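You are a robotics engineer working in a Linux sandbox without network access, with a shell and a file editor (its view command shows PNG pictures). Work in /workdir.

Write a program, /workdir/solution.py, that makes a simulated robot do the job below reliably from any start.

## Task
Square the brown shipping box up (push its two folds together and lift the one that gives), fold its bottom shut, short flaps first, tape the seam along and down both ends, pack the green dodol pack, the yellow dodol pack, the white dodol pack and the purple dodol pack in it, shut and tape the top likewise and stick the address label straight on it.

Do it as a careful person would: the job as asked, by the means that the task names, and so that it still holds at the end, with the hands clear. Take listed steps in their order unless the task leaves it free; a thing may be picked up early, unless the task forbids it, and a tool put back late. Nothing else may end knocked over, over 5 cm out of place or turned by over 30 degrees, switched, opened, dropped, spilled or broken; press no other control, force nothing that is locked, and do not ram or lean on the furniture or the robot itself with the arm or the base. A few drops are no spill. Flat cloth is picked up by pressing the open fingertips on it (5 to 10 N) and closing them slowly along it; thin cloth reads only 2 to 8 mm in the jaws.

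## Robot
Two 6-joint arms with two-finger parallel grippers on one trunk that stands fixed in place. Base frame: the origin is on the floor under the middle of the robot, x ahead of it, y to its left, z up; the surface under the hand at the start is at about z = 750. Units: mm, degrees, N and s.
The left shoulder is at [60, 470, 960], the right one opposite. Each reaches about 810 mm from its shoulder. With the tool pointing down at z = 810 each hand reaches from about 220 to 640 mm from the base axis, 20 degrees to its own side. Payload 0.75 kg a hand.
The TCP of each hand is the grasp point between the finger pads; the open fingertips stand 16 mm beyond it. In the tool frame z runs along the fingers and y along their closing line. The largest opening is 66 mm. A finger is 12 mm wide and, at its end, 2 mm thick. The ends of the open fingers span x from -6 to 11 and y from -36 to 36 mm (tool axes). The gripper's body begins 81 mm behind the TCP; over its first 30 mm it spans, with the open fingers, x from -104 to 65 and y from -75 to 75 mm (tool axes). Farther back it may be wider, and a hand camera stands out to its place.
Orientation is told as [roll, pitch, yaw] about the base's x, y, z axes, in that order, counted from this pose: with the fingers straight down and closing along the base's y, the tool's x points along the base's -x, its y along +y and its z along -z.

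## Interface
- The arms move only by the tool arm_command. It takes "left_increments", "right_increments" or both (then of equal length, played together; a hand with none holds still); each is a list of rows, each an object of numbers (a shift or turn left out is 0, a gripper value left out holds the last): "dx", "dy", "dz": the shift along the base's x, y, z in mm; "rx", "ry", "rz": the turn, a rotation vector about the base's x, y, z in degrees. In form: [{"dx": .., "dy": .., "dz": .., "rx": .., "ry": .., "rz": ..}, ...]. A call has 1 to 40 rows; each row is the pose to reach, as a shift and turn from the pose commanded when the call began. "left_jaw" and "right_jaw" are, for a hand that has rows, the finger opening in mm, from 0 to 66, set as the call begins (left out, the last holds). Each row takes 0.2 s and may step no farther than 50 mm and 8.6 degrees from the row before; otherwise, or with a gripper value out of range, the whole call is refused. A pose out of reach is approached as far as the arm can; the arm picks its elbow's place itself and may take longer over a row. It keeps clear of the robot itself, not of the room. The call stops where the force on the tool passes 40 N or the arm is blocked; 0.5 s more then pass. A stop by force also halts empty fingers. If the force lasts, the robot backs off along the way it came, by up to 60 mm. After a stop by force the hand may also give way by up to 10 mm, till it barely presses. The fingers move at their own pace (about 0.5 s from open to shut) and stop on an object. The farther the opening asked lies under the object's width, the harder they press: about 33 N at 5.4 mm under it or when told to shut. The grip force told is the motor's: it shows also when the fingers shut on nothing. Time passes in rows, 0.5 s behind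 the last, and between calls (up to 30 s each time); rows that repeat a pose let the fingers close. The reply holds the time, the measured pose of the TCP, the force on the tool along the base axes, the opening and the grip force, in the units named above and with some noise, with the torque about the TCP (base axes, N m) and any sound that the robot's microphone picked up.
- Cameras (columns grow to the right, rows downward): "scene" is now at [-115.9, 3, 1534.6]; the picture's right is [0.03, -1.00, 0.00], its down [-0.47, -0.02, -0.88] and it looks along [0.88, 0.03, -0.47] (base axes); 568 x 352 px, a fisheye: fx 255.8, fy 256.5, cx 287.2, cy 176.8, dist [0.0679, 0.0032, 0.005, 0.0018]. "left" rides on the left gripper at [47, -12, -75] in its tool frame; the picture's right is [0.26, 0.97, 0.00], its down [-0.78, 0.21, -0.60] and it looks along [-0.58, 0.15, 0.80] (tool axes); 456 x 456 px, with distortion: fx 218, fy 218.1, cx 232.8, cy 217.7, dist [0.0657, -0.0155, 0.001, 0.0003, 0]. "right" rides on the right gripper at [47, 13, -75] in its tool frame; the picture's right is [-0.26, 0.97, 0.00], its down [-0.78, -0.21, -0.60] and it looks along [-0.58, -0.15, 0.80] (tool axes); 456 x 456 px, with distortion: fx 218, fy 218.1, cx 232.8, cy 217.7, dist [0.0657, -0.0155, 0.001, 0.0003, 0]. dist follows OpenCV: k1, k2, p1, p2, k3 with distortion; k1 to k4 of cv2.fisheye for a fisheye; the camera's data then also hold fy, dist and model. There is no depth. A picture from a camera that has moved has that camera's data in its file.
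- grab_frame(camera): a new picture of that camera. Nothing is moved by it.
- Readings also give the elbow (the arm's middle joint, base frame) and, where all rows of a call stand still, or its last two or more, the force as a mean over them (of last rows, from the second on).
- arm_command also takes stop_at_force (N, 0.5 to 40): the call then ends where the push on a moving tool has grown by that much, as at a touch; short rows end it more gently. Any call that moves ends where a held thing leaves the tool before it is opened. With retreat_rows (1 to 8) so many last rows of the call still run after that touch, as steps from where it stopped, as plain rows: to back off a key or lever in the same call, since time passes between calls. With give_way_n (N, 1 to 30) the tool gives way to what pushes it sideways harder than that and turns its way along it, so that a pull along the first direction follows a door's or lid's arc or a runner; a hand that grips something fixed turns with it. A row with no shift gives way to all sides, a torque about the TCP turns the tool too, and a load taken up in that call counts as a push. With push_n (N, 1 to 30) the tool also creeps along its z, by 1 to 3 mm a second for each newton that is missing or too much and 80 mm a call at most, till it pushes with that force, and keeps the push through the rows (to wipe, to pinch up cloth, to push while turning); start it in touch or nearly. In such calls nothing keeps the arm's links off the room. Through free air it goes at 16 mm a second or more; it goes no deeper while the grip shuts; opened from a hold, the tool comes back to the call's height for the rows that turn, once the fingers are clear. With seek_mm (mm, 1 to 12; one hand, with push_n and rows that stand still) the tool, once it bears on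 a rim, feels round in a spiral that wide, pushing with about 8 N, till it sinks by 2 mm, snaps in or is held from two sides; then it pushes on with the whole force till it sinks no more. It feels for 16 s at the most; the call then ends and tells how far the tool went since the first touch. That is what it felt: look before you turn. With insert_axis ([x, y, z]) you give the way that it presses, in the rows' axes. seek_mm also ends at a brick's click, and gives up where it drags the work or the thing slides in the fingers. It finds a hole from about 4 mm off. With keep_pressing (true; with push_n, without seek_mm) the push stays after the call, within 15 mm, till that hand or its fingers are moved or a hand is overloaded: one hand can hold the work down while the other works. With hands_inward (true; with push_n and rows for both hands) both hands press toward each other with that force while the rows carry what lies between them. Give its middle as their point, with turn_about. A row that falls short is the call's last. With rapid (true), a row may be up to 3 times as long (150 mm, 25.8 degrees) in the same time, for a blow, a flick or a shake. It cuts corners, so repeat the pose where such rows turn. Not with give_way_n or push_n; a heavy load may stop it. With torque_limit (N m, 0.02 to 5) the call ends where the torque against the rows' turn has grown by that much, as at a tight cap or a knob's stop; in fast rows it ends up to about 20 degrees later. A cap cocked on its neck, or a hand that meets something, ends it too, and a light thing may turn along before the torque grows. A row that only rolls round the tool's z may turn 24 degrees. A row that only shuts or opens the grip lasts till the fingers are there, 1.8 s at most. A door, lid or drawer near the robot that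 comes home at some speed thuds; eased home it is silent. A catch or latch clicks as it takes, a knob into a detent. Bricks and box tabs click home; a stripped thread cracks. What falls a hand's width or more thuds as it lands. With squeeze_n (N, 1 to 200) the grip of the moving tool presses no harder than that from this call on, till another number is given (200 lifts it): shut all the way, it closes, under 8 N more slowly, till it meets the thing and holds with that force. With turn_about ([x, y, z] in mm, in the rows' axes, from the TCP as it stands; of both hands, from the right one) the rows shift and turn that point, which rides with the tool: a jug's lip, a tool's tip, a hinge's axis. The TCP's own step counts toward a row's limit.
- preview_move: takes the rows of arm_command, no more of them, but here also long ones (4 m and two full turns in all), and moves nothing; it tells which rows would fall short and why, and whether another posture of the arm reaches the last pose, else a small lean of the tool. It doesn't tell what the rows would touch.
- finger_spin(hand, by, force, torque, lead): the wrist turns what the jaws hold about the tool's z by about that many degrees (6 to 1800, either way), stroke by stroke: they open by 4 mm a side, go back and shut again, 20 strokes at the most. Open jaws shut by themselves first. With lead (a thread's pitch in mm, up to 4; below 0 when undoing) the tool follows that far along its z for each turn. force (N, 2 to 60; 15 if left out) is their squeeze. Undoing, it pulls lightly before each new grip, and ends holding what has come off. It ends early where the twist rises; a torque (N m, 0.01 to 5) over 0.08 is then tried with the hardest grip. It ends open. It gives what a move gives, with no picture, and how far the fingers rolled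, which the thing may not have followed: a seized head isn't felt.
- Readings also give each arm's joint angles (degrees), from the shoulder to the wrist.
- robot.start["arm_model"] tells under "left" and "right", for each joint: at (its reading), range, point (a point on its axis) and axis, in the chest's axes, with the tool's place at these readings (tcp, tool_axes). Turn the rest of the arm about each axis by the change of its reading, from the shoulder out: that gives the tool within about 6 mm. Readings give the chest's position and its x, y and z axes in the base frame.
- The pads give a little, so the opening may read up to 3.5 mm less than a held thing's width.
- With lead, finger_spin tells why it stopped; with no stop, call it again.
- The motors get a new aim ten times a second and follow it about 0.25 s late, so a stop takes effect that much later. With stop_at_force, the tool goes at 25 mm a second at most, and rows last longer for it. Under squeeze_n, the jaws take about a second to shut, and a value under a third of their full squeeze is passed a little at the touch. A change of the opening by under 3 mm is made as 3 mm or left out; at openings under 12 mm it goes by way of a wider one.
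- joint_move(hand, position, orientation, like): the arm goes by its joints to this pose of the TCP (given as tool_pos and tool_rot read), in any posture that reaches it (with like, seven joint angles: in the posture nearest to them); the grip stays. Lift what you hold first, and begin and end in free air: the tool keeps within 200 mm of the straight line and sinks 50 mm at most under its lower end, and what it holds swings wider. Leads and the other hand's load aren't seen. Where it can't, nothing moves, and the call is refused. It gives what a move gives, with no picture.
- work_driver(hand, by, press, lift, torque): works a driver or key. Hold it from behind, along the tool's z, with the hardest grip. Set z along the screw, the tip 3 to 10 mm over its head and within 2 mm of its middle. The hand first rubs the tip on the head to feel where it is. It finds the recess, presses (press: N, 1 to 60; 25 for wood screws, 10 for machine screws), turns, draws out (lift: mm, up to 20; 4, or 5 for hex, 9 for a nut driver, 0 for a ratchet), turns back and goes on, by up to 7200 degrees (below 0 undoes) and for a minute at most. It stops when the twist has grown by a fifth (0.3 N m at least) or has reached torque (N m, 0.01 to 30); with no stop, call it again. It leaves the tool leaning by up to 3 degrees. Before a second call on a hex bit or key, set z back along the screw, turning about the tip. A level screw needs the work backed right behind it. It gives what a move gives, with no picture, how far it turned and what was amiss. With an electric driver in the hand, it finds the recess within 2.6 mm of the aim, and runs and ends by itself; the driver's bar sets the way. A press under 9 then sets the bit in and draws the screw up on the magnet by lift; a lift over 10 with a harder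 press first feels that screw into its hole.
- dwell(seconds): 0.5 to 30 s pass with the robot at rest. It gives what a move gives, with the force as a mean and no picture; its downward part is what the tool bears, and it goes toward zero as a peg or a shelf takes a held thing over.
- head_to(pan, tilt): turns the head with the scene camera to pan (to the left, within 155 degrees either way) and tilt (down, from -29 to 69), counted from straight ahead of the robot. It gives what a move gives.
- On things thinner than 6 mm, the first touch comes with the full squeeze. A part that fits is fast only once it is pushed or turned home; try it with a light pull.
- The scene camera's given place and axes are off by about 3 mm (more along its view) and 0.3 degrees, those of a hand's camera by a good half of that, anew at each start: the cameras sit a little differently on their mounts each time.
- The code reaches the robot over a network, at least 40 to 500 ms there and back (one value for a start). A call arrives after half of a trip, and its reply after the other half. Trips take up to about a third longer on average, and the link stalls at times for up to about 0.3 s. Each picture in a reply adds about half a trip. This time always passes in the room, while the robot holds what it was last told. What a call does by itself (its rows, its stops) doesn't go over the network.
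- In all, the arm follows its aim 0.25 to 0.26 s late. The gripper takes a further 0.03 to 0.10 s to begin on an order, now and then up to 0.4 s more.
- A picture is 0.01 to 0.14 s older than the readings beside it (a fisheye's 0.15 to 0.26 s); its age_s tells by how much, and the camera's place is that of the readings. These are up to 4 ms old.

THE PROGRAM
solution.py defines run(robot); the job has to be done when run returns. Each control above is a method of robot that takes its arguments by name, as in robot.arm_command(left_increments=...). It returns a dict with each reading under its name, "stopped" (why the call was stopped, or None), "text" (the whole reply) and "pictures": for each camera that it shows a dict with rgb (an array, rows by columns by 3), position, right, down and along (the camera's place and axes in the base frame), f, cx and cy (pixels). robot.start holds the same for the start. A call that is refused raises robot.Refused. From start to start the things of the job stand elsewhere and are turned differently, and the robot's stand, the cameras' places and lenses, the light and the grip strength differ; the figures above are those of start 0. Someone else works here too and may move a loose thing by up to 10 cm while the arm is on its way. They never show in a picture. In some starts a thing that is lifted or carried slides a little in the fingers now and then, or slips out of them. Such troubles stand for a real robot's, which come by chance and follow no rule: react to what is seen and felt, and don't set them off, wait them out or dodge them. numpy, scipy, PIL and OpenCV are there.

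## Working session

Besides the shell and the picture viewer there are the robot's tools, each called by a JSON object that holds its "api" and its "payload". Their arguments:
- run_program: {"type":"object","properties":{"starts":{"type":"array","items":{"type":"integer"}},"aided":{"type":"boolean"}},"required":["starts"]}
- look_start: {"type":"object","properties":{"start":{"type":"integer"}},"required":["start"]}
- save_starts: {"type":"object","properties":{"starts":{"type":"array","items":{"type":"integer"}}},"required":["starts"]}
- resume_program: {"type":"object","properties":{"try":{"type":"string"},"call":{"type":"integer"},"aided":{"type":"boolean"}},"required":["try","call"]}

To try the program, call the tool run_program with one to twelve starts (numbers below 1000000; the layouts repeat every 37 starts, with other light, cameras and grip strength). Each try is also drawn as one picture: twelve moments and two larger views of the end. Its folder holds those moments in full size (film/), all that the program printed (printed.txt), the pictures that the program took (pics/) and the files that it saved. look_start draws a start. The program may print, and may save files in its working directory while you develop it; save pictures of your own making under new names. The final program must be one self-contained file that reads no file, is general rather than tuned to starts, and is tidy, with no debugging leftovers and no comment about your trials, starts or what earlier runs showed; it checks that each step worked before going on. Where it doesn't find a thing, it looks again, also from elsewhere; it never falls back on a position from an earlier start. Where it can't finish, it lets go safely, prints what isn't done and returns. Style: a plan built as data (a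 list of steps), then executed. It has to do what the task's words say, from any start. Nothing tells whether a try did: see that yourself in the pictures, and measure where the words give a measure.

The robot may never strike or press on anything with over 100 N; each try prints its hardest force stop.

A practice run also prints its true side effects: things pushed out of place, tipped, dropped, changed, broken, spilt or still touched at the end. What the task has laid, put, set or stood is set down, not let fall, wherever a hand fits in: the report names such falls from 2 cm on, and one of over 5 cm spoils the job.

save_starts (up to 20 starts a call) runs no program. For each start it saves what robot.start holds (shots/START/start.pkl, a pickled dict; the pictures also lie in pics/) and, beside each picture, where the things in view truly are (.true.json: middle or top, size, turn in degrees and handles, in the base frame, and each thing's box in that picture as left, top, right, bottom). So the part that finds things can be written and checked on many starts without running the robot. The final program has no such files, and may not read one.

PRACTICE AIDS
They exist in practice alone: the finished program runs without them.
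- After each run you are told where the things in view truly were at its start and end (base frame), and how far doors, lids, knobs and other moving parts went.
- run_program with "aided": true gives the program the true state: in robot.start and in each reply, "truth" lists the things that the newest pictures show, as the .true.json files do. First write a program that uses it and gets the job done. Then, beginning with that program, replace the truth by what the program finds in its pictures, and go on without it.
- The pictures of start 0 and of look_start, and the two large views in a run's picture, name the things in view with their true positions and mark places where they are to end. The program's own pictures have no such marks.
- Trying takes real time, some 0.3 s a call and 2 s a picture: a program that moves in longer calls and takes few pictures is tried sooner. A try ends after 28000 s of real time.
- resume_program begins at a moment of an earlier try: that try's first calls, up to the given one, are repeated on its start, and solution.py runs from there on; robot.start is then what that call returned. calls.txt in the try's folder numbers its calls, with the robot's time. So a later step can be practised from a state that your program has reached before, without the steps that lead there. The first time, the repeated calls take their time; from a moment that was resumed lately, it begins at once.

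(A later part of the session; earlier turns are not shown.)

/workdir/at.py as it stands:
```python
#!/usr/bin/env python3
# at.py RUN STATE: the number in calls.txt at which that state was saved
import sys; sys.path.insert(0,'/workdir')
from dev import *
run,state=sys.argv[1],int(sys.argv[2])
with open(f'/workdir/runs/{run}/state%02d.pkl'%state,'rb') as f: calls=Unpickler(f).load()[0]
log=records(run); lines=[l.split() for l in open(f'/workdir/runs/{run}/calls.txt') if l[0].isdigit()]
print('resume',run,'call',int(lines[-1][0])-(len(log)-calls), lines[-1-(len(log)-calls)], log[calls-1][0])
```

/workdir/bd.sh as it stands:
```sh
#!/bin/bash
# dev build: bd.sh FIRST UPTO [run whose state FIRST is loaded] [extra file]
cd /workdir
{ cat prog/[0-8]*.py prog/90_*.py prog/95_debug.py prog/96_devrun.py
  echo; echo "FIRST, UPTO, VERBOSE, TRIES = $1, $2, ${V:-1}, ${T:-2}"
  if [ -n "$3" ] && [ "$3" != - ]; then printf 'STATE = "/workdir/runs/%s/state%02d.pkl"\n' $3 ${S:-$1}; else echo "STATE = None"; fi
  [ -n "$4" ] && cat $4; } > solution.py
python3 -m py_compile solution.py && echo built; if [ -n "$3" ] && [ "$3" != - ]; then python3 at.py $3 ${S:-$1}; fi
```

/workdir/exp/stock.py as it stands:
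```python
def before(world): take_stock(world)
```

```bash
cd /workdir && S=93 V=1 T=3 ./bd.sh 13 16 088_start14 exp/stock.py; ls runs/088_start14; cat runs/088_start14/printed.txt | head -40
```

```text
built
resume 088_start14 call 479 ['479', '1493.8', 's', 'arm_command'] arm_command
calls.txt
film
film.png
pics
printed.txt
record.pkl
solution.py
state01.pkl
state02.pkl
state03.pkl
state04.pkl
state05.pkl
state06.pkl
state07.pkl
state08.pkl
state09.pkl
state10.pkl
state11.pkl
state12.pkl
state13.pkl
state93.pkl
6@265 rrrrrrrrrrrrrrrrrS; FAILED 13@448 the seam is not taped all along check_tape rrrrrrrrSrrrrrrS
    box u 378 -45 -30 sq 90 [78 90 90 90]
FAILED 13@455 the right hand has no room or no reach at the box shut_top shut_long_flaps 
    box u 378 -45 -30 sq 90 [78 90 90 90] TRUE sq 88 [90 90 90 90] err -1.9 1.8 -0.0 yaw -0.0 tilt 0
FAILED 13@463 the right hand has no room or no reach at the box shut_top shut_long_flaps 
    box u 378 -45 -30 sq 90 [78 90 90 90] TRUE sq 88 [90 90 90 90] err -1.9 1.8 -0.0 yaw -0.0 tilt 0
FAILED 13@471 the right hand has no room or no reach at the box shut_top shut_long_flaps 
    box u 378 -45 -30 sq 90 [78 90 90 90] TRUE sq 88 [90 90 90 90] err -1.9 1.8 -0.0 yaw -0.1 tilt 0
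FAILED 13@479 the right hand has no room or no reach at the box shut_top shut_long_flaps 
    box u 378 -45 -30 sq 90 [78 90 90 90] TRUE sq 88 [90 90 90 90] err -1.9 1.8 -0.0 yaw -0.1 tilt 0
```

{"api": "resume_program", "payload": {"try": "088_start14", "call": 479, "aided": true}}

```text
start 14: the program ran to its end; ended at 1874 s after 119 calls; force stops 0; side effects: none; picture: runs/090_start14/film.png
truly, at the start (base frame, mm): green dodol pack middle [397.0, 142.0, 768.0], turned 112.0 degrees; brown shipping box inside top [485.0, -153.0, 833.0], turned -112.0 degrees; yellow dodol pack middle [388.0, 28.0, 768.0], turned 52.0 degrees; white dodol pack middle [498.0, 151.0, 768.0], turned -127.0 degrees; purple dodol pack middle [524.0, 14.0, 768.0], turned 6.0 degrees; address label middle [657.0, 94.0, 825.0], turned -76.0 degrees; brown shipping box back bottom flap middle [382.0, -284.0, 761.0], turned to 0.0 degrees (shut 90.0, open 0.0); brown shipping box front bottom flap middle [442.0, -136.0, 752.0], turned to 0.0 degrees (shut 90.0, open 0.0); brown shipping box left bottom flap middle [457.0, -109.0, 758.0], turned to 0.0 degrees (shut 90.0, open 0.0); brown shipping box back wall middle [465.0, -317.0, 761.0], turned to 178.0 degrees (shut 90.0, open 0.0); brown shipping box left wall middle [536.0, -141.0, 758.0], turned to 2.0 degrees (shut 90.0, open 0.0); brown shipping box back top flap middle [547.0, -350.0, 761.0], turned to 0.0 degrees (shut 90.0, open 0.0); brown shipping box front top flap middle [607.0, -202.0, 752.0], turned to 0.0 degrees (shut 90.0, open 0.0); brown shipping box left top flap middle [615.0, -173.0, 758.0], turned to 0.0 degrees (shut 90.0, open 0.0)
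truly, at the end (base frame, mm): address label middle [412.0, -20.0, 851.0], turned -124.0 degrees
truly, parts that move: brown shipping box back bottom flap turns from 90 (shut) to 0 (open) degrees: 0 at the start, -2 to 90.3 on the way, 90 at the end; brown shipping box front bottom flap turns from 90 (shut) to 0 (open) degrees: 0 at the start, -2.4 to 90.3 on the way, 90 at the end; brown shipping box left bottom flap turns from 90 (shut) to 0 (open) degrees: 0 at the start, 0 to 145.1 on the way, 89.7 at the end; brown shipping box back wall turns from 90 (shut) to 0 (open) degrees: 178 at the start, 45 to 178 on the way, 92.4 at the end; brown shipping box left wall turns from 90 (shut) to 0 (open) degrees: 2 at the start, 2 to 135 on the way, 87.6 at the end; brown shipping box back top flap turns from 90 (shut) to 0 (open) degrees: 0 at the start, -35.5 to 90.3 on the way, 90.2 at the end; brown shipping box front top flap turns from 90 (shut) to 0 (open) degrees: 0 at the start, -32.7 to 90.3 on the way, 90.3 at the end; brown shipping box left top flap turns from 90 (shut) to 0 (open) degrees: 0 at the start, 0 to 100.1 on the way, 90 at the end
    4 box u 378 -45 -30 sq 90 [78 90 90 90] TRUE sq 88 [90 90 90 90] err -2.0 1.8 0.0 yaw -0.1 tilt 0
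    10 box u 379 -44 -31 sq 90 [78 90 90 90] TRUE sq 88 [90 90 90 90] err -1.3 2.6 -0.0 yaw -0.2 tilt 0
    20 gun 8.1 4.7 0.5
    24 box u 379 -44 -31 sq 90 [90 90 90 90] TRUE sq 88 [90 90 90 90] err -1.4 2.6 0.0 yaw -0.3 tilt 0
    27 in hand gun [0.4 3.3 1. ] [-1.3 -0.  -1.6]
    66 gun 6.8 3.6 0.8
    69 box u 387 -50 -31 sq 90 [78 90 84 90]
13 shut and tape the top call 72 t 1736 rrrrrrrrrrrrrrrrS
    73 box u 388 -51 -31 sq 90 [90 90 90 90]
    86 box u 390 -50 -31 sq 90 [90 90 90 90] TRUE sq 88 [90 90 90 90] err -1.2 2.9 0.0 yaw 0.1 tilt 0
    89 in hand label [-1.   0.7  0.5] [-4.3  0.2  1.5]
    90 box u 390 -51 -31 sq 90 [90 90 90 90] TRUE sq 88 [90 90 90 90] err -0.9 2.5 0.0 yaw -0.2 tilt 0
14 lay the label on the lid call 99 t 1799 
    105 box u 389 -50 -31 sq 90 [90 90 90 90]
    110 box u 385 -52 -31 sq 90 [90 90 90 90] TRUE sq 88 [90 90 90 90] err -4.4 -1.2 0.0 yaw 0.2 tilt 0
    116 box u 388 -50 -31 sq 90 [90 90 90 90]
15 press the label down call 119 t 1874
```

View /workdir/runs/090_start14/film.png

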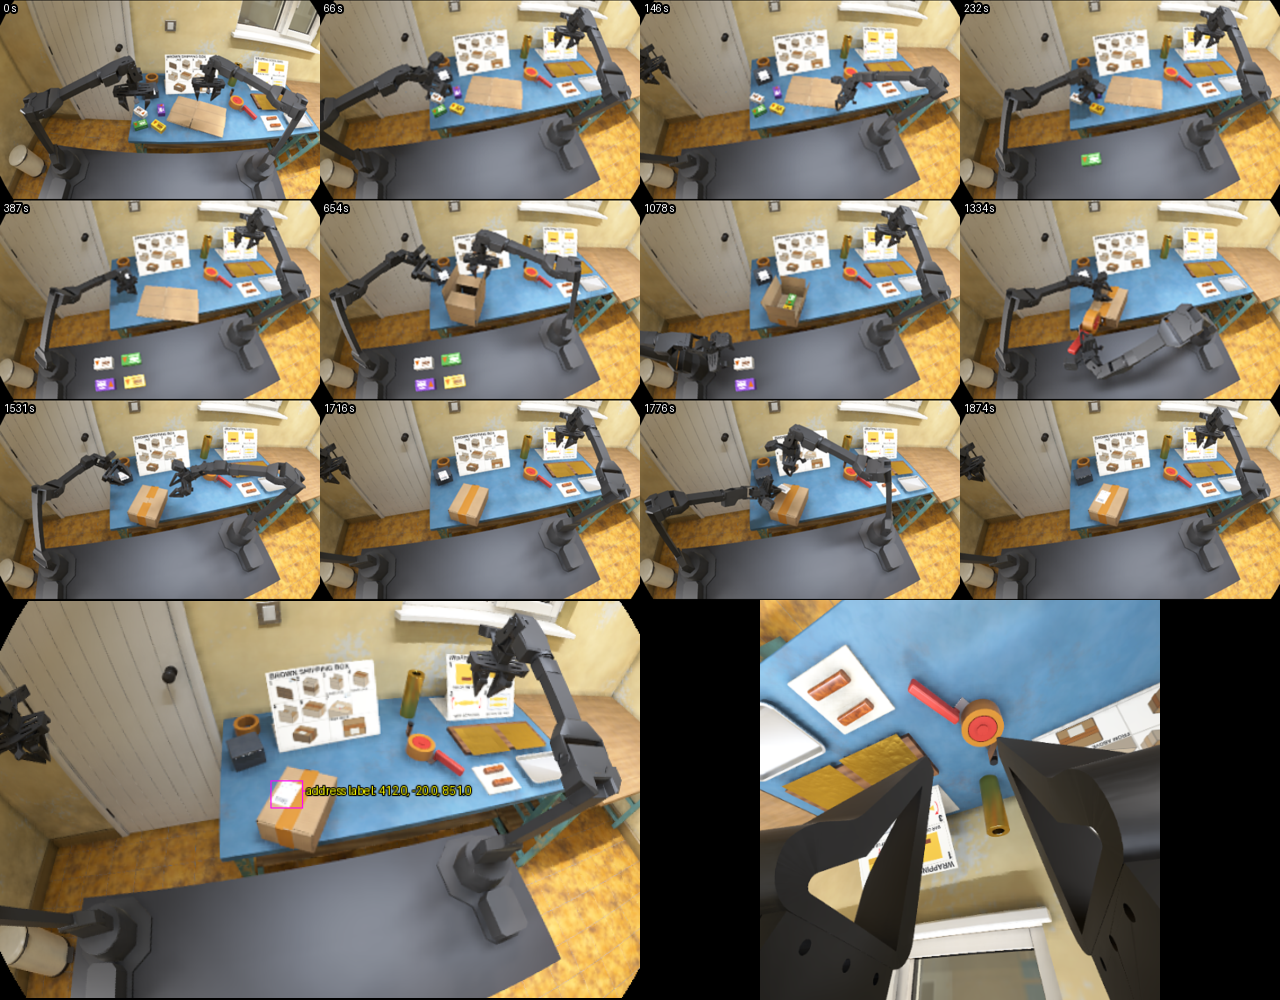

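```bash
cd /workdir && V=0 T=6 ./bd.sh 0 16
```

```text
built
```

{"api": "run_program", "payload": {"starts": [20,21,24,25,26,27,28], "aided": true}}

```text
start 20: the program ran to its end; ended at 1494 s after 509 calls; force stops 0; side effects: none; picture: runs/091_start20/film.png
truly, at the start (base frame, mm): brown shipping box middle [432.0, -9.0, 752.0], turned -85.0 degrees; green dodol pack middle [311.0, 299.0, 768.0], turned 112.0 degrees; brown shipping box inside top [390.0, -13.0, 833.0], turned -85.0 degrees; yellow dodol pack middle [347.0, 173.0, 768.0], turned 86.0 degrees; white dodol pack middle [416.0, 288.0, 768.0], turned -13.0 degrees; purple dodol pack middle [472.0, 182.0, 768.0], turned -49.0 degrees; address label middle [576.0, 194.0, 825.0], turned -87.0 degrees; brown shipping box left bottom flap middle [344.0, 14.0, 758.0], turned to 0.0 degrees (shut 90.0, open 0.0); brown shipping box front bottom flap middle [343.0, -16.0, 752.0], turned to 0.0 degrees (shut 90.0, open 0.0); brown shipping box left wall middle [429.0, 21.0, 758.0], turned to 2.0 degrees (shut 90.0, open 0.0); brown shipping box back bottom flap middle [356.0, -176.0, 761.0], turned to 0.0 degrees (shut 90.0, open 0.0); brown shipping box back wall middle [444.0, -169.0, 761.0], turned to 178.0 degrees (shut 90.0, open 0.0); brown shipping box left top flap middle [514.0, 27.0, 758.0], turned to 0.0 degrees (shut 90.0, open 0.0); brown shipping box front top flap middle [520.0, -2.0, 752.0], turned to 0.0 degrees (shut 90.0, open 0.0); brown shipping box back top flap middle [533.0, -162.0, 761.0], turned to 0.0 degrees (shut 90.0, open 0.0); label feeder middle [614.0, 195.0, 787.0], turned -87.0 degrees
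truly, at the end (base frame, mm): brown shipping box middle [411.0, 37.0, 800.0], turned -22.0 degrees; address label middle [393.0, -6.0, 850.0], turned -112.0 degrees; dodol bar middle [388.0, -672.0, 769.0], turned -87.0 degrees; dodol bar middle [322.0, -672.0, 769.0], turned -90.0 degrees; small plastic board middle [355.0, -672.0, 754.0], turned -90.0 degrees
truly, parts that move: brown shipping box left bottom flap turns from 90 (shut) to 0 (open) degrees: 0 at the start, -1.1 to 146 on the way, 89.7 at the end; brown shipping box front bottom flap turns from 90 (shut) to 0 (open) degrees: 0 at the start, -2.4 to 90.3 on the way, 90 at the end; brown shipping box left wall turns from 90 (shut) to 0 (open) degrees: 2 at the start, 2 to 135 on the way, 87.6 at the end; brown shipping box back bottom flap turns from 90 (shut) to 0 (open) degrees: 0 at the start, -2 to 90.3 on the way, 90 at the end; brown shipping box back wall turns from 90 (shut) to 0 (open) degrees: 178 at the start, 45 to 178 on the way, 92.4 at the end; brown shipping box left top flap turns from 90 (shut) to 0 (open) degrees: 0 at the start, 0 to 100 on the way, 90 at the end; brown shipping box front top flap turns from 90 (shut) to 0 (open) degrees: 0 at the start, -31.8 to 90.3 on the way, 90.3 at the end; brown shipping box back top flap turns from 90 (shut) to 0 (open) degrees: 0 at the start, -35.6 to 90.3 on the way, 90.2 at the end
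FAILED 2@74 a move was stopped: row 6 (left hand): the held thing left the tool put_aside take_pack 
    box l 439 -85 -86 sq 2 [0 0 0 0] TRUE sq 2 [0 0 0 0] err -3.3 1.2 -0.1 yaw -0.2 tilt 0
2@130 ; 6@267 rrrrrrrrrrrrrrrrrS; [335 y moved][341 y moved]13@467 rrrrrrrrrrrrrrrrS; 15@509 ;

start 21: the program ran to its end; ended at 1724 s after 506 calls; force stops 1, the hardest at 40 N; side effects: order soursop is still touched; order ginger is still touched; order coconut is still touched; order yam is still touched; picture: runs/091_start21/film.png
truly, at the start (base frame, mm): brown shipping box middle [436.0, 28.0, 752.0], turned -81.0 degrees; green dodol pack middle [316.0, 300.0, 768.0], turned 13.0 degrees; brown shipping box inside top [394.0, 22.0, 833.0], turned -81.0 degrees; yellow dodol pack middle [302.0, 165.0, 768.0], turned 4.0 degrees; white dodol pack middle [447.0, 279.0, 768.0], turned -177.0 degrees; purple dodol pack middle [429.0, 208.0, 768.0], turned -8.0 degrees; address label middle [587.0, 253.0, 825.0], turned -110.0 degrees; brown shipping box left bottom flap middle [348.0, 46.0, 758.0], turned to 0.0 degrees (shut 90.0, open 0.0); brown shipping box front bottom flap middle [348.0, 15.0, 752.0], turned to 0.0 degrees (shut 90.0, open 0.0); brown shipping box left wall middle [432.0, 58.0, 758.0], turned to 2.0 degrees (shut 90.0, open 0.0); brown shipping box back bottom flap middle [372.0, -143.0, 761.0], turned to 0.0 degrees (shut 90.0, open 0.0); brown shipping box back wall middle [460.0, -130.0, 761.0], turned to 178.0 degrees (shut 90.0, open 0.0); brown shipping box left top flap middle [516.0, 71.0, 758.0], turned to 0.0 degrees (shut 90.0, open 0.0); brown shipping box front top flap middle [524.0, 42.0, 752.0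], turned to 0.0 degrees (shut 90.0, open 0.0); brown shipping box back top flap middle [548.0, -116.0, 761.0], turned to 0.0 degrees (shut 90.0, open 0.0); label feeder middle [623.0, 241.0, 787.0], turned -110.0 degrees
truly, at the end (base frame, mm): brown shipping box middle [383.0, -152.0, 879.0], turned -19.0 degrees; green dodol pack middle [55.0, 79.0, 851.0], turned -90.0 degrees; brown shipping box inside top [410.0, -75.0, 921.0], turned -19.0 degrees; yellow dodol pack middle [-42.0, 80.0, 851.0], turned -90.0 degrees; white dodol pack middle [57.0, 207.0, 851.0], turned -90.0 degrees; purple dodol pack middle [-41.0, 210.0, 851.0], turned -90.0 degrees; address label middle [587.0, 253.0, 825.0], turned -110.0 degrees; red tape gun middle [483.0, -420.0, 796.0], turned 33.0 degrees; brown shipping box front bottom flap middle [397.0, -113.0, 927.0], turned to 90.3 degrees (shut 90.0, open 0.0); brown shipping box right bottom flap middle [480.0, -98.0, 923.0], turned to 90.0 degrees (shut 90.0, open 0.0); brown shipping box right wall middle [518.0, -112.0, 879.0], turned to 88.5 degrees (shut 90.0, open 0.0); brown shipping box front top flap middle [383.0, -151.0, 790.0], turned to 0.5 degrees (shut 90.0, open 0.0); brown shipping box left bottom flap middle [345.0, -53.0, 923.0], turned to 90.0 degrees (shut 90.0, open 0.0); brown shipping box back bottom flap middle [428.0, -37.0, 927.0], turned to 90.3 degrees (shut 90.0, open 0.0); brown shipping box right top flap middle [518.0, -112.0, 794.0], turned to 0.0 degrees (shut 90.0, open 0.0); brown shipping box left wall middle [307.0, -38.0, 879.0], turned to 88.5 degrees (shut 90.0, open 0.0)
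truly, parts that move: brown shipping box left bottom flap turns from 90 (shut) to 0 (open) degrees: 0 at the start, 0 to 146.3 on the way, 90 at the end; brown shipping box front bottom flap turns from 90 (shut) to 0 (open) degrees: 0 at the start, -2.5 to 90.3 on the way, 90.3 at the end; brown shipping box left wall turns from 90 (shut) to 0 (open) degrees: 2 at the start, 2 to 135 on the way, 88.5 at the end; brown shipping box back bottom flap turns from 90 (shut) to 0 (open) degrees: 0 at the start, -2 to 90.3 on the way, 90.3 at the end; brown shipping box back wall turns from 90 (shut) to 0 (open) degrees: 178 at the start, 45 to 178 on the way, 91.5 at the end; brown shipping box left top flap turns from 90 (shut) to 0 (open) degrees: 0 at the start, 0 to 0 on the way, -0 at the end; brown shipping box front top flap turns from 90 (shut) to 0 (open) degrees: 0 at the start, -1.3 to 5.1 on the way, 0.5 at the end; brown shipping box back top flap turns from 90 (shut) to 0 (open) degrees: 0 at the start, -2.3 to 1.4 on the way, -0.8 at the end
FAILED 3@172 a move was stopped: row 22 (left hand): at 40 N  square_up play 
    box l 427 14 -81 sq 83 [0 0 0 0] TRUE sq 115 [1 0 0 0] err -17.7 -4.6 6.6 yaw -0.4 tilt 0
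3@230 ; FAILED 6@335 the tape does not go down both ends check_tape rrrrrrrrrrrrrrrS
    box b 389 -54 -22 sq 91 [90 90 90 90] TRUE sq 89 [90 90 90 90] err 0.3 3.2 0.0 yaw 0.7 tilt 0
FAILED 6@407 the tape does not go down both ends check_tape rrrrrrrrrrrrrrrrS
    box b 401 -64 -20 sq 91 [90 90 90 90] TRUE sq 89 [90 90 90 90] err 0.9 3.4 0.0 yaw 0.7 tilt 0
FAILED 6@471 a move was stopped: row 1 (right hand): the held thing left the tool tape put_gun_back rrrrrrrrrrrrrrrrrS
    box b 403 -64 -21 sq 91 [90 90 90 90] TRUE sq 88 [90 90 90 90] err -12.4 7.8 0.0 yaw -1.7 tilt 0
FAILED 6@483 cannot find the gun take_stock find_thing 
    box b 414 -72 -19 sq 93 [82 90 90 90] TRUE sq 88 [90 90 90 90] err 0.3 3.4 0.0 yaw 0.4 tilt 0
FAILED 6@493 cannot find the gun take_stock find_thing 
    box b 414 -72 -19 sq 93 [82 90 90 90] TRUE sq 88 [90 90 90 90] err 0.6 3.4 0.0 yaw 0.3 tilt 0
FAILED 6@503 cannot find the gun take_stock find_thing 
    box b 414 -72 -19 sq 93 [82 90 90 90] TRUE sq 88 [90 90 90 90] err 0.3 3.3 0.0 yaw 0.5 tilt 0

start 24: the program ran to its end; ended at 1851 s after 582 calls; force stops 0; side effects: order back top is still touched; order front top is still touched; picture: runs/091_start24/film.png
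truly, at the start (base frame, mm): green dodol pack middle [362.0, 138.0, 768.0], turned -24.0 degrees; brown shipping box inside top [491.0, -153.0, 833.0], turned -118.0 degrees; yellow dodol pack middle [360.0, 10.0, 768.0], turned 2.0 degrees; white dodol pack middle [501.0, 146.0, 768.0], turned 48.0 degrees; purple dodol pack middle [501.0, 27.0, 768.0], turned -145.0 degrees; address label middle [662.0, 115.0, 825.0], turned -83.0 degrees; brown shipping box back bottom flap middle [374.0, -272.0, 761.0], turned to 0.0 degrees (shut 90.0, open 0.0); brown shipping box front bottom flap middle [450.0, -131.0, 752.0], turned to 0.0 degrees (shut 90.0, open 0.0); brown shipping box left bottom flap middle [468.0, -106.0, 758.0], turned to 0.0 degrees (shut 90.0, open 0.0); brown shipping box back wall middle [452.0, -314.0, 761.0], turned to 178.0 degrees (shut 90.0, open 0.0); label feeder middle [700.0, 120.0, 787.0], turned -83.0 degrees; brown shipping box left wall middle [543.0, -147.0, 758.0], turned to 2.0 degrees (shut 90.0, open 0.0); brown shipping box back top flap middle [531.0, -356.0, 761.0], turned to 0.0 degrees (shut 90.0, open 0.0); brown shipping box left top flap middle [617.0, -187.0, 758.0], turned to 0.0 degrees (shut 90.0, open 0.0); brown shipping box front top flap middle [607.0, -216.0, 752.0], turned to 0.0 degrees (shut 90.0, open 0.0)
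truly, at the end (base frame, mm): brown shipping box middle [415.0, 62.0, 800.0], turned -11.0 degrees; address label middle [662.0, 115.0, 825.0], turned -83.0 degrees; brown shipping box front top flap middle [407.0, 22.0, 849.0], turned to 88.3 degrees (shut 90.0, open 0.0); brown shipping box left top flap middle [332.0, -4.0, 844.0], turned to 89.7 degrees (shut 90.0, open 0.0); brown shipping box back top flap middle [397.0, -60.0, 849.0], turned to 89.2 degrees (shut 90.0, open 0.0); red tape gun middle [511.0, -602.0, 779.0], turned 28.0 degrees; brown shipping box left wall middle [292.0, 2.0, 800.0], turned to 88.0 degrees (shut 90.0, open 0.0); brown shipping box back wall middle [389.0, -100.0, 800.0], turned to 92.0 degrees (shut 90.0, open 0.0); dodol bar middle [438.0, -822.0, 769.0], turned -87.0 degrees; small plastic board middle [405.0, -822.0, 754.0], turned -90.0 degrees; dodol bar middle [372.0, -822.0, 769.0], turned -90.0 degrees; gold foil sheet middle [610.0, -880.0, 770.0], its own corners [[525.0, -775.0, 769.0], [525.0, -985.0, 769.0], [695.0, -985.0, 770.0], [695.0, -775.0, 770.0]], 100% lying open; label feeder middle [700.0, 120.0, 787.0], turned -83.0 degrees; gold foil roll middle [850.0, -618.0, 855.0], turned 90.0 degrees; wooden wrapping board middle [630.0, -1003.0, 760.0], turned -90.0 degrees; shipping box leaflet middle [825.0, -333.0, 883.0], turned -94.0 degrees
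truly, parts that move: brown shipping box back bottom flap turns from 90 (shut) to 0 (open) degrees: 0 at the start, -4.9 to 90.3 on the way, 90 at the end; brown shipping box front bottom flap turns from 90 (shut) to 0 (open) degrees: 0 at the start, -2.4 to 90.3 on the way, 90 at the end; brown shipping box left bottom flap turns from 90 (shut) to 0 (open) degrees: 0 at the start, 0 to 146.1 on the way, 89.7 at the end; brown shipping box back wall turns from 90 (shut) to 0 (open) degrees: 178 at the start, 45 to 178 on the way, 92 at the end; brown shipping box left wall turns from 90 (shut) to 0 (open) degrees: 2 at the start, 2 to 135 on the way, 88 at the end; brown shipping box back top flap turns from 90 (shut) to 0 (open) degrees: 0 at the start, -34.6 to 90.3 on the way, 89.2 at the end; brown shipping box left top flap turns from 90 (shut) to 0 (open) degrees: 0 at the start, 0 to 99.9 on the way, 89.7 at the end; brown shipping box front top flap turns from 90 (shut) to 0 (open) degrees: 0 at the start, -31.5 to 90.3 on the way, 88.3 at the end
[106 p moved]6@260 rrrrrrrrrrrrrrrrrS; FAILED 13@411 cannot find the box tape find_box 
    box u 389 -38 -25 sq 90 [90 90 90 90] TRUE sq 88 [90 90 90 90] err -2.3 -24.0 0.0 yaw -14.2 tilt 0
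FAILED 13@447 the right hand has no room or no reach at the box tape approach 
    box u 403 -16 -11 sq 90 [90 90 90 90] TRUE sq 88 [90 90 90 90] err 0.7 2.0 -0.0 yaw 0.2 tilt 0
FAILED 13@480 the right hand has no room or no reach at the box tape approach 
    box u 403 -16 -11 sq 90 [90 90 90 90] TRUE sq 88 [90 90 90 90] err 0.8 1.9 0.0 yaw 0.3 tilt 0
FAILED 13@513 the right hand has no room or no reach at the box tape approach 
    box u 403 -17 -10 sq 90 [90 90 90 90] TRUE sq 88 [90 90 90 90] err 0.5 1.3 0.0 yaw 0.5 tilt 0
FAILED 13@546 the right hand has no room or no reach at the box tape approach 
    box u 403 -17 -10 sq 90 [90 90 90 90] TRUE sq 88 [90 90 90 90] err 0.5 1.8 -0.0 yaw 0.6 tilt 0
FAILED 13@579 a move was stopped: row 11 (right hand): the held thing left the tool tape take_gun 
    box u 406 -19 -11 sq 90 [90 90 90 90] TRUE sq 88 [89 90 88 90] err 3.9 0.7 0.0 yaw 0.4 tilt 0

start 25: the program ran to its end; ended at 1689 s after 565 calls; force stops 0; side effects: none; picture: runs/091_start25/film.png
truly, at the start (base frame, mm): brown shipping box middle [385.0, -179.0, 752.0], turned -81.0 degrees; green dodol pack middle [383.0, 102.0, 768.0], turned -10.0 degrees; brown shipping box inside top [343.0, -186.0, 833.0], turned -81.0 degrees; yellow dodol pack middle [394.0, 25.0, 768.0], turned -3.0 degrees; white dodol pack middle [496.0, 133.0, 768.0], turned 28.0 degrees; purple dodol pack middle [510.0, 23.0, 768.0], turned 18.0 degrees; address label middle [639.0, 90.0, 825.0], turned -104.0 degrees; brown shipping box left bottom flap middle [296.0, -163.0, 758.0], turned to 0.0 degrees (shut 90.0, open 0.0); brown shipping box front bottom flap middle [297.0, -194.0, 752.0], turned to 0.0 degrees (shut 90.0, open 0.0); brown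 shipping box left wall middle [380.0, -150.0, 758.0], turned to 2.0 degrees (shut 90.0, open 0.0); label feeder middle [676.0, 81.0, 787.0], turned -104.0 degrees; brown shipping box left top flap middle [464.0, -136.0, 758.0], turned to 0.0 degrees (shut 90.0, open 0.0); brown shipping box front top flap middle [473.0, -165.0, 752.0], turned to 0.0 degrees (shut 90.0, open 0.0); brown shipping box back bottom flap middle [323.0, -351.0, 761.0], turned to 0.0 degrees (shut 90.0, open 0.0); brown shipping box back wall middle [411.0, -337.0, 761.0], turned to 178.0 degrees (shut 90.0, open 0.0); brown shipping box back top flap middle [498.0, -323.0, 761.0], turned to 0.0 degrees (shut 90.0, open 0.0)
truly, at the end (base frame, mm): brown shipping box middle [416.0, 53.0, 800.0], turned -17.0 degrees; address label middle [402.0, 6.0, 850.0], turned -107.0 degrees
truly, parts that move: brown shipping box left bottom flap turns from 90 (shut) to 0 (open) degrees: 0 at the start, -0.9 to 146.9 on the way, 89.7 at the end; brown shipping box front bottom flap turns from 90 (shut) to 0 (open) degrees: 0 at the start, -2.3 to 90.3 on the way, 90 at the end; brown shipping box left wall turns from 90 (shut) to 0 (open) degrees: 2 at the start, 2 to 135 on the way, 87.9 at the end; brown shipping box left top flap turns from 90 (shut) to 0 (open) degrees: 0 at the start, 0 to 99.9 on the way, 89.9 at the end; brown shipping box front top flap turns from 90 (shut) to 0 (open) degrees: 0 at the start, -34.2 to 90.3 on the way, 90.2 at the end; brown shipping box back bottom flap turns from 90 (shut) to 0 (open) degrees: 0 at the start, -4.4 to 90.3 on the way, 90 at the end; brown shipping box back wall turns from 90 (shut) to 0 (open) degrees: 178 at the start, 45 to 178 on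 the way, 92.1 at the end; brown shipping box back top flap turns from 90 (shut) to 0 (open) degrees: 0 at the start, -35.2 to 90.3 on the way, 90.2 at the end
FAILED 2@96 the left hand has no room or no reach at the purple put_aside take_pack 
    box l 400 -255 -81 sq 2 [0 0 0 0] TRUE sq 2 [0 0 0 0] err -2.5 2.3 -0.1 yaw 0.2 tilt 0
FAILED 2@107 the left hand has no room or no reach at the purple put_aside take_pack 
    box l 400 -256 -81 sq 2 [0 0 0 0] TRUE sq 2 [0 0 0 0] err -2.0 2.3 -0.1 yaw 0.1 tilt 0
FAILED 2@118 the left hand has no room or no reach at the purple put_aside take_pack 
    box l 400 -256 -81 sq 2 [0 0 0 0] TRUE sq 2 [0 0 0 0] err -2.1 2.4 -0.1 yaw 0.1 tilt 0
2@145 ; 6@304 rrrrrrrrrrrrrrrrrS; [371 y moved][375 y moved][397 w moved][419 p moved][423 p moved]13@519 rrSrSrrrrrrrrrrrrrrrrS; 15@565 ;

start 26: the program ran to its end; ended at 1911 s after 582 calls; force stops 0; side effects: none; picture: runs/091_start26/film.png
truly, at the start (base frame, mm): brown shipping box middle [440.0, -97.0, 752.0], turned -90.0 degrees; green dodol pack middle [346.0, 207.0, 768.0], turned -170.0 degrees; brown shipping box inside top [398.0, -97.0, 833.0], turned -90.0 degrees; yellow dodol pack middle [330.0, 98.0, 768.0], turned 0.0 degrees; white dodol pack middle [467.0, 196.0, 768.0], turned -100.0 degrees; purple dodol pack middle [448.0, 98.0, 768.0], turned 6.0 degrees; address label middle [563.0, 158.0, 825.0], turned -90.0 degrees; brown shipping box left bottom flap middle [355.0, -67.0, 758.0], turned to 0.0 degrees (shut 90.0, open 0.0); brown shipping box front bottom flap middle [351.0, -97.0, 752.0], turned to 0.0 degrees (shut 90.0, open 0.0); brown shipping box left wall middle [440.0, -67.0, 758.0], turned to 2.0 degrees (shut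 90.0, open 0.0); brown shipping box back bottom flap middle [351.0, -257.0, 761.0], turned to 0.0 degrees (shut 90.0, open 0.0); brown shipping box back wall middle [440.0, -257.0, 761.0], turned to 178.0 degrees (shut 90.0, open 0.0); brown shipping box left top flap middle [525.0, -67.0, 758.0], turned to 0.0 degrees (shut 90.0, open 0.0); brown shipping box front top flap middle [529.0, -97.0, 752.0], turned to 0.0 degrees (shut 90.0, open 0.0); brown shipping box back top flap middle [529.0, -257.0, 761.0], turned to 0.0 degrees (shut 90.0, open 0.0); label feeder middle [601.0, 158.0, 787.0], turned -90.0 degrees
truly, at the end (base frame, mm): brown shipping box middle [416.0, 31.0, 800.0], turned -25.0 degrees; address label middle [399.0, -10.0, 850.0], turned -115.0 degrees; red tape gun middle [462.0, -502.0, 779.0], turned 10.0 degrees
truly, parts that move: brown shipping box left bottom flap turns from 90 (shut) to 0 (open) degrees: 0 at the start, -0.1 to 146.7 on the way, 89.7 at the end; brown shipping box front bottom flap turns from 90 (shut) to 0 (open) degrees: 0 at the start, -2.5 to 90.3 on the way, 90 at the end; brown shipping box left wall turns from 90 (shut) to 0 (open) degrees: 2 at the start, 2 to 135 on the way, 88.3 at the end; brown shipping box back bottom flap turns from 90 (shut) to 0 (open) degrees: 0 at the start, -2 to 90.3 on the way, 90 at the end; brown shipping box back wall turns from 90 (shut) to 0 (open) degrees: 178 at the start, 45 to 178 on the way, 91.7 at the end; brown shipping box left top flap turns from 90 (shut) to 0 (open) degrees: 0 at the start, 0 to 100 on the way, 89.9 at the end; brown shipping box front top flap turns from 90 (shut) to 0 (open) degrees: 0 at the start, -33.3 to 90.3 on the way, 90.2 at the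 end; brown shipping box back top flap turns from 90 (shut) to 0 (open) degrees: 0 at the start, -35.5 to 90.3 on the way, 90.2 at the end
FAILED 6@258 the tape does not go down both ends check_tape rrrrrrrrrrrrrrrrrrS
    box b 397 -57 -24 sq 91 [90 90 90 90] TRUE sq 89 [90 90 90 90] err 0.0 -1.0 0.0 yaw 0.5 tilt 0
6@329 rrrrrrrrrrrrrrrrS; [412 w moved][416 w moved][436 p moved][440 p moved]13@531 rrrrrrrrrrrrrrrrrS; 15@582 ;

start 27: the program ran to its end; ended at 1498 s after 507 calls; force stops 0; side effects: none; picture: runs/091_start27/film.png
truly, at the start (base frame, mm): green dodol pack middle [311.0, 158.0, 768.0], turned 111.0 degrees; brown shipping box inside top [469.0, -100.0, 833.0], turned -97.0 degrees; yellow dodol pack middle [311.0, 19.0, 768.0], turned 91.0 degrees; white dodol pack middle [522.0, 179.0, 768.0], turned -76.0 degrees; purple dodol pack middle [407.0, 101.0, 768.0], turned 106.0 degrees; address label middle [616.0, 136.0, 825.0], turned -86.0 degrees; brown shipping box left bottom flap middle [430.0, -65.0, 758.0], turned to 0.0 degrees (shut 90.0, open 0.0); brown shipping box front bottom flap middle [423.0, -94.0, 752.0], turned to 0.0 degrees (shut 90.0, open 0.0); brown shipping box back bottom flap middle [405.0, -253.0, 761.0], turned to 0.0 degrees (shut 90.0, open 0.0); brown shipping box left wall middle [515.0, -75.0, 758.0], turned to 2.0 degrees (shut 90.0, open 0.0); brown shipping box back wall middle [493.0, -263.0, 761.0], turned to 178.0 degrees (shut 90.0, open 0.0); brown shipping box left top flap middle [599.0, -84.0, 758.0], turned to 0.0 degrees (shut 90.0, open 0.0); brown shipping box front top flap middle [599.0, -115.0, 752.0], turned to 0.0 degrees (shut 90.0, open 0.0); brown shipping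 box back top flap middle [581.0, -274.0, 761.0], turned to 0.0 degrees (shut 90.0, open 0.0)
truly, at the end (base frame, mm): brown shipping box middle [416.0, 31.0, 800.0], turned -26.0 degrees; address label middle [400.0, -10.0, 850.0], turned -116.0 degrees; red tape gun middle [540.0, -529.0, 779.0], turned 32.0 degrees
truly, parts that move: brown shipping box left bottom flap turns from 90 (shut) to 0 (open) degrees: 0 at the start, 0 to 146.4 on the way, 89.7 at the end; brown shipping box front bottom flap turns from 90 (shut) to 0 (open) degrees: 0 at the start, -2.3 to 90.3 on the way, 90 at the end; brown shipping box back bottom flap turns from 90 (shut) to 0 (open) degrees: 0 at the start, -2.1 to 90.3 on the way, 90 at the end; brown shipping box left wall turns from 90 (shut) to 0 (open) degrees: 2 at the start, 2 to 135 on the way, 88 at the end; brown shipping box back wall turns from 90 (shut) to 0 (open) degrees: 178 at the start, 45 to 178 on the way, 92 at the end; brown shipping box left top flap turns from 90 (shut) to 0 (open) degrees: 0 at the start, 0 to 99.8 on the way, 90 at the end; brown shipping box front top flap turns from 90 (shut) to 0 (open) degrees: 0 at the start, -32 to 90.3 on the way, 90.3 at the end; brown shipping box back top flap turns from 90 (shut) to 0 (open) degrees: 0 at the start, -35.1 to 90.3 on the way, 90.2 at the end
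6@265 rrrrrrrrrrrrrrrrrS; [315 g moved]13@461 rrSrSrrrrrrrrrrrrrrrS; 15@507 ;

start 28: the program ran to its end; ended at 1520 s after 520 calls; force stops 1, the hardest at 40 N; side effects: none; picture: runs/091_start28/film.png
truly, at the start (base frame, mm): green dodol pack middle [353.0, 175.0, 768.0], turned -177.0 degrees; brown shipping box inside top [476.0, -127.0, 833.0], turned -91.0 degrees; yellow dodol pack middle [422.0, 90.0, 768.0], turned 150.0 degrees; white dodol pack middle [474.0, 210.0, 768.0], turned -112.0 degrees; purple dodol pack middle [524.0, 91.0, 768.0], turned -108.0 degrees; address label middle [676.0, 116.0, 825.0], turned -76.0 degrees; brown shipping box left bottom flap middle [434.0, -97.0, 758.0], turned to 0.0 degrees (shut 90.0, open 0.0); brown shipping box front bottom flap middle [430.0, -127.0, 752.0], turned to 0.0 degrees (shut 90.0, open 0.0); brown shipping box back bottom flap middle [427.0, -287.0, 761.0], turned to 0.0 degrees (shut 90.0, open 0.0); brown shipping box left wall middle [519.0, -98.0, 758.0], turned to 2.0 degrees (shut 90.0, open 0.0); brown shipping box back wall middle [516.0, -288.0, 761.0], turned to 178.0 degrees (shut 90.0, open 0.0); brown shipping box left top flap middle [604.0, -99.0, 758.0], turned to 0.0 degrees (shut 90.0, open 0.0); brown shipping box front top flap middle [607.0, -129.0, 752.0], turned to 0.0 degrees (shut 90.0, open 0.0); brown shipping box back top flap middle [605.0, -289.0, 761.0], turned to 0.0 degrees (shut 90.0, open 0.0)
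truly, at the end (base frame, mm): brown shipping box middle [422.0, 43.0, 800.0], turned -19.0 degrees; address label middle [408.0, 1.0, 850.0], turned -110.0 degrees; red tape gun middle [489.0, -489.0, 779.0], turned 9.0 degrees
truly, parts that move: brown shipping box left bottom flap turns from 90 (shut) to 0 (open) degrees: 0 at the start, 0 to 145.9 on the way, 89.7 at the end; brown shipping box front bottom flap turns from 90 (shut) to 0 (open) degrees: 0 at the start, -2.4 to 90.3 on the way, 90 at the end; brown shipping box back bottom flap turns from 90 (shut) to 0 (open) degrees: 0 at the start, -2 to 90.3 on the way, 90 at the end; brown shipping box left wall turns from 90 (shut) to 0 (open) degrees: 2 at the start, 2 to 135 on the way, 89.1 at the end; brown shipping box back wall turns from 90 (shut) to 0 (open) degrees: 178 at the start, 45 to 178 on the way, 90.9 at the end; brown shipping box left top flap turns from 90 (shut) to 0 (open) degrees: 0 at the start, 0 to 100.1 on the way, 90 at the end; brown shipping box front top flap turns from 90 (shut) to 0 (open) degrees: 0 at the start, -32.1 to 90.3 on the way, 90.3 at the end; brown shipping box back top flap turns from 90 (shut) to 0 (open) degrees: 0 at the start, -36.3 to 90.3 on the way, 90.2 at the end
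FAILED 3@135 a move was stopped: row 10 (right hand): at 40 N  loosen play 
    box l 456 -138 -87 sq 2 [0 0 0 0] TRUE sq 2 [0 0 0 0] err -1.4 -1.1 -0.2 yaw 0.6 tilt 1
3@181 ; 6@286 rrrrrrrrrrrrrrrrrS; 13@474 rrrrrrrrrrrrrrrrrS; 15@520 ;
```

```bash
cd /workdir; cat tr.py; cat dev.py | head -80; sed -n 385,415p runs/091_start24/calls.txt | cut -c1-150
```

```text
from dev import *
def tr(run,a,b,k,h):
    log=records(run)
    for i in range(a,b):
        n,g,r=log[i]; x=[x for x in r.get('truth',[]) if x['name'].startswith(k)]
        s='' if h+'_tool_pos' not in r else 't%.1f %s %s F%s j%.1f g%.0f'%(r['time_s'],np.round(r[h+'_tool_pos']).astype(int),np.round(r[h+'_tool_rot']).astype(int),np.round(r[h+'_wrist_force']).astype(int),r[h+'_gripper_width'],r[h+'_finger_force'])
        print(i,n[:5],g.get('camera',''),s,*([np.array(x[0]['centre']).astype(int),x[0].get('yaw'),x[0].get('tilt')] if x else []),(r.get('stopped') or '')[:40])
import pickle, json, os, sys, glob, time
for _f in sorted(glob.glob('/workdir/prog/[0-8]*.py')): exec(compile(open(_f).read(), _f, 'exec'))
np.set_printoptions(precision=1, suppress=True, linewidth=200)
def things(s):
    d={}
    for f in glob.glob(f'/workdir/shots/{s%37}/pics/*.true.json'):
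        for x in json.load(open(f))['things']: d[x['name'].replace("brown shipping box","box")]=x
    return d
def load_png(f):
    j=json.load(open(f[:-4]+'.json')); j['rgb']=cv2.imread(f)[:,:,::-1].copy(); return View(j)
FLAT=np.column_stack([X,UP,-Y])
def flat_from_truth(t):
    """level pose of the middle of the flat box; x points from fold A to fold C"""
    yaw=t['box inside']['yaw']; R=rot(UP,yaw); P=[]
    S=box_solids(2,OPEN,OPEN)
    for w,n in enumerate(('front','right','back','left')):
        for i,k in ((w,'box %s wall'%n if w else 'box'),(4+w,'box %s bottom flap'%n),(8+w,'box %s top flap'%n)):
            if k in t: m=S.middles[i]; P.append(np.array(t[k]['centre'])-R@vec(-m[0],m[2],0))
    return level(*np.mean(P,0)[:2],750,yaw)
GUNS={0:(547,-539,17),2:(459,-599,10),6:(530,-559,-2),9:(546,-585,18),19:(512,-501,-8),28:(488,-488,12),32:(459,-448,10),36:(519,-615,11),26:(459,-498,10)}
def layout(s):
    t=things(s); out={'flat':flat_from_truth(t)}
    for c in PACK_COLOURS:
        x=t.get(c+' dodol pack')
        if x: out[c]=level(*x['centre'][:2],750,x['yaw'])
    x=t.get('address label')
    if x: out['feeder']=level(*x['centre'][:2],825,x['yaw']+90)@inv(LABEL_ON_FEEDER)
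    if s%37 in GUNS: g=GUNS[s%37]; out['gun']=level(g[0],g[1],750,g[2])
    return out
def rest_view(s): return load_png(sorted(glob.glob(f'/workdir/runs/058_start{s}/pics/*scene.png'))[-1])
RESTS=(0,2,6,9,14,16,19,20,23,28,32,36)
def ids(v,S):
    h,w=v.rgb.shape[:2]; px=np.stack(np.meshgrid(np.arange(w),np.arange(h)),-1).reshape(-1,2)
    c=v.project(S.points(60)); keep=((px>c.min(0)-3)&(px<c.max(0)+3)).all(1)
    out=np.full(len(px),-1)
    if keep.any():
        d=S.hits(v.T[:3,3],v.rays(px[keep])); out[keep]=np.where(np.isfinite(d.min(1)),d.argmin(1),-1)
    return out.reshape(h,w)
def draw(v,S,others=NOTHING,s=3,im=None,col=(0,255,0)):
    if im is None: im=cv2.resize(np.clip(v.rgb/v.gains,0,255).astype(np.uint8)[:,:,::-1],None,fx=s,fy=s,interpolation=cv2.INTER_CUBIC)
    for p in outline(v,S,others)[2]: cv2.circle(im,tuple(np.round((p+0.5)*s-0.5).astype(int).tolist()),1 if s>2 else 0,col,-1)
    return im
FLATBOX=box_solids(2,OPEN,OPEN).at(pose(np.column_stack([-X,UP,Y]),(0,0,0)))
FLATBOX=FLATBOX.at(pose(None,(0,0,6.3)))
def tile(ims,cols,f='/workdir/v/a.png'):
    H=max(i.shape[0] for i in ims);W=max(i.shape[1] for i in ims)
    ims=[cv2.copyMakeBorder(i,0,H-i.shape[0],0,W-i.shape[1],0) for i in ims]
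    while len(ims)%cols: ims.append(np.zeros_like(ims[0]))
    cv2.imwrite(f,np.vstack([np.hstack(ims[i:i+cols]) for i in range(0,len(ims),cols)]))
def pack_solids(c): return SHAPES.get(c,SHAPES['white'])
exec(compile(open('/workdir/prog/95_debug.py').read(),'95_debug.py','exec'))
def records(run):
    out=[]
    with open(f'/workdir/runs/{run}/record.pkl','rb') as f:
        while True:
            try: out.append(pickle.load(f))
            except EOFError: break
    return out
def decoded(r): return dict(r,pictures={c:dict(p,rgb=cv2.imdecode(p['rgb'],1)) for c,p in r.get('pictures',{}).items()})
class Replay:
    class Refused(Exception): pass
    def __init__(s,run,at=0): s.log=records(run); s.i=at+1; s.start=decoded(s.log[at][2])
    def __getattr__(s,name):
        def call(**a):
            n,_,r=s.log[s.i]; s.i+=1
            assert n==name,(s.i,n,name)
            if 'refused' in r: raise s.Refused(r['refused'])
            return decoded(r)
        return call
OFFLINE=True
def seen(run,state=None):
    """a world and all the views of a record, each with the truth known by then"""
    log=records(run); R=Replay(run); TRUTH.clear(); w=World(Recorder(R)); views=[]
    if state is not None: load_state(w,f'/workdir/runs/{run}/state%02d.pkl'%state)
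    for i,(n,a,r) in enumerate(log[1:],1):
        R.i=i
        if 'refused' in r: continue
        if n=='grab_frame': v=w.look(a['camera']); v.call=i; v.truth=dict(TRUTH); v.opening={h:w[h].opening for h in SIDE}; v.tools={h:w[h].T for h in SIDE}; views.append(v)
        else: w.call(n)
    return w,views
385 1197.7 s arm_command
386 1198.0 s grab_frame
387 1198.5 s grab_frame
388 1200.5 s arm_command
389 1206.7 s arm_command
390 1210.7 s arm_command
391 1219.2 s arm_command
392 1219.5 s grab_frame
393 1219.9 s grab_frame
394 1222.0 s arm_command
395 1228.5 s arm_command
396 1230.1 s arm_command
397 1245.9 s dwell
398 1251.3 s arm_command
399 1253.5 s arm_command
400 1256.8 s arm_command
401 1258.2 s arm_command
402 1265.6 s arm_command
403 1265.9 s grab_frame
404 1269.2 s arm_command
405 1270.7 s arm_command
406 1273.7 s arm_command
407 1274.0 s grab_frame
408 1281.6 s arm_command
409 1281.9 s grab_frame
410 1290.8 s arm_command
411 1291.1 s grab_frame
412 1292.5 s grab_frame
413 1293.1 s grab_frame
414 1293.6 s grab_frame
415 1294.8 s joint_move
```

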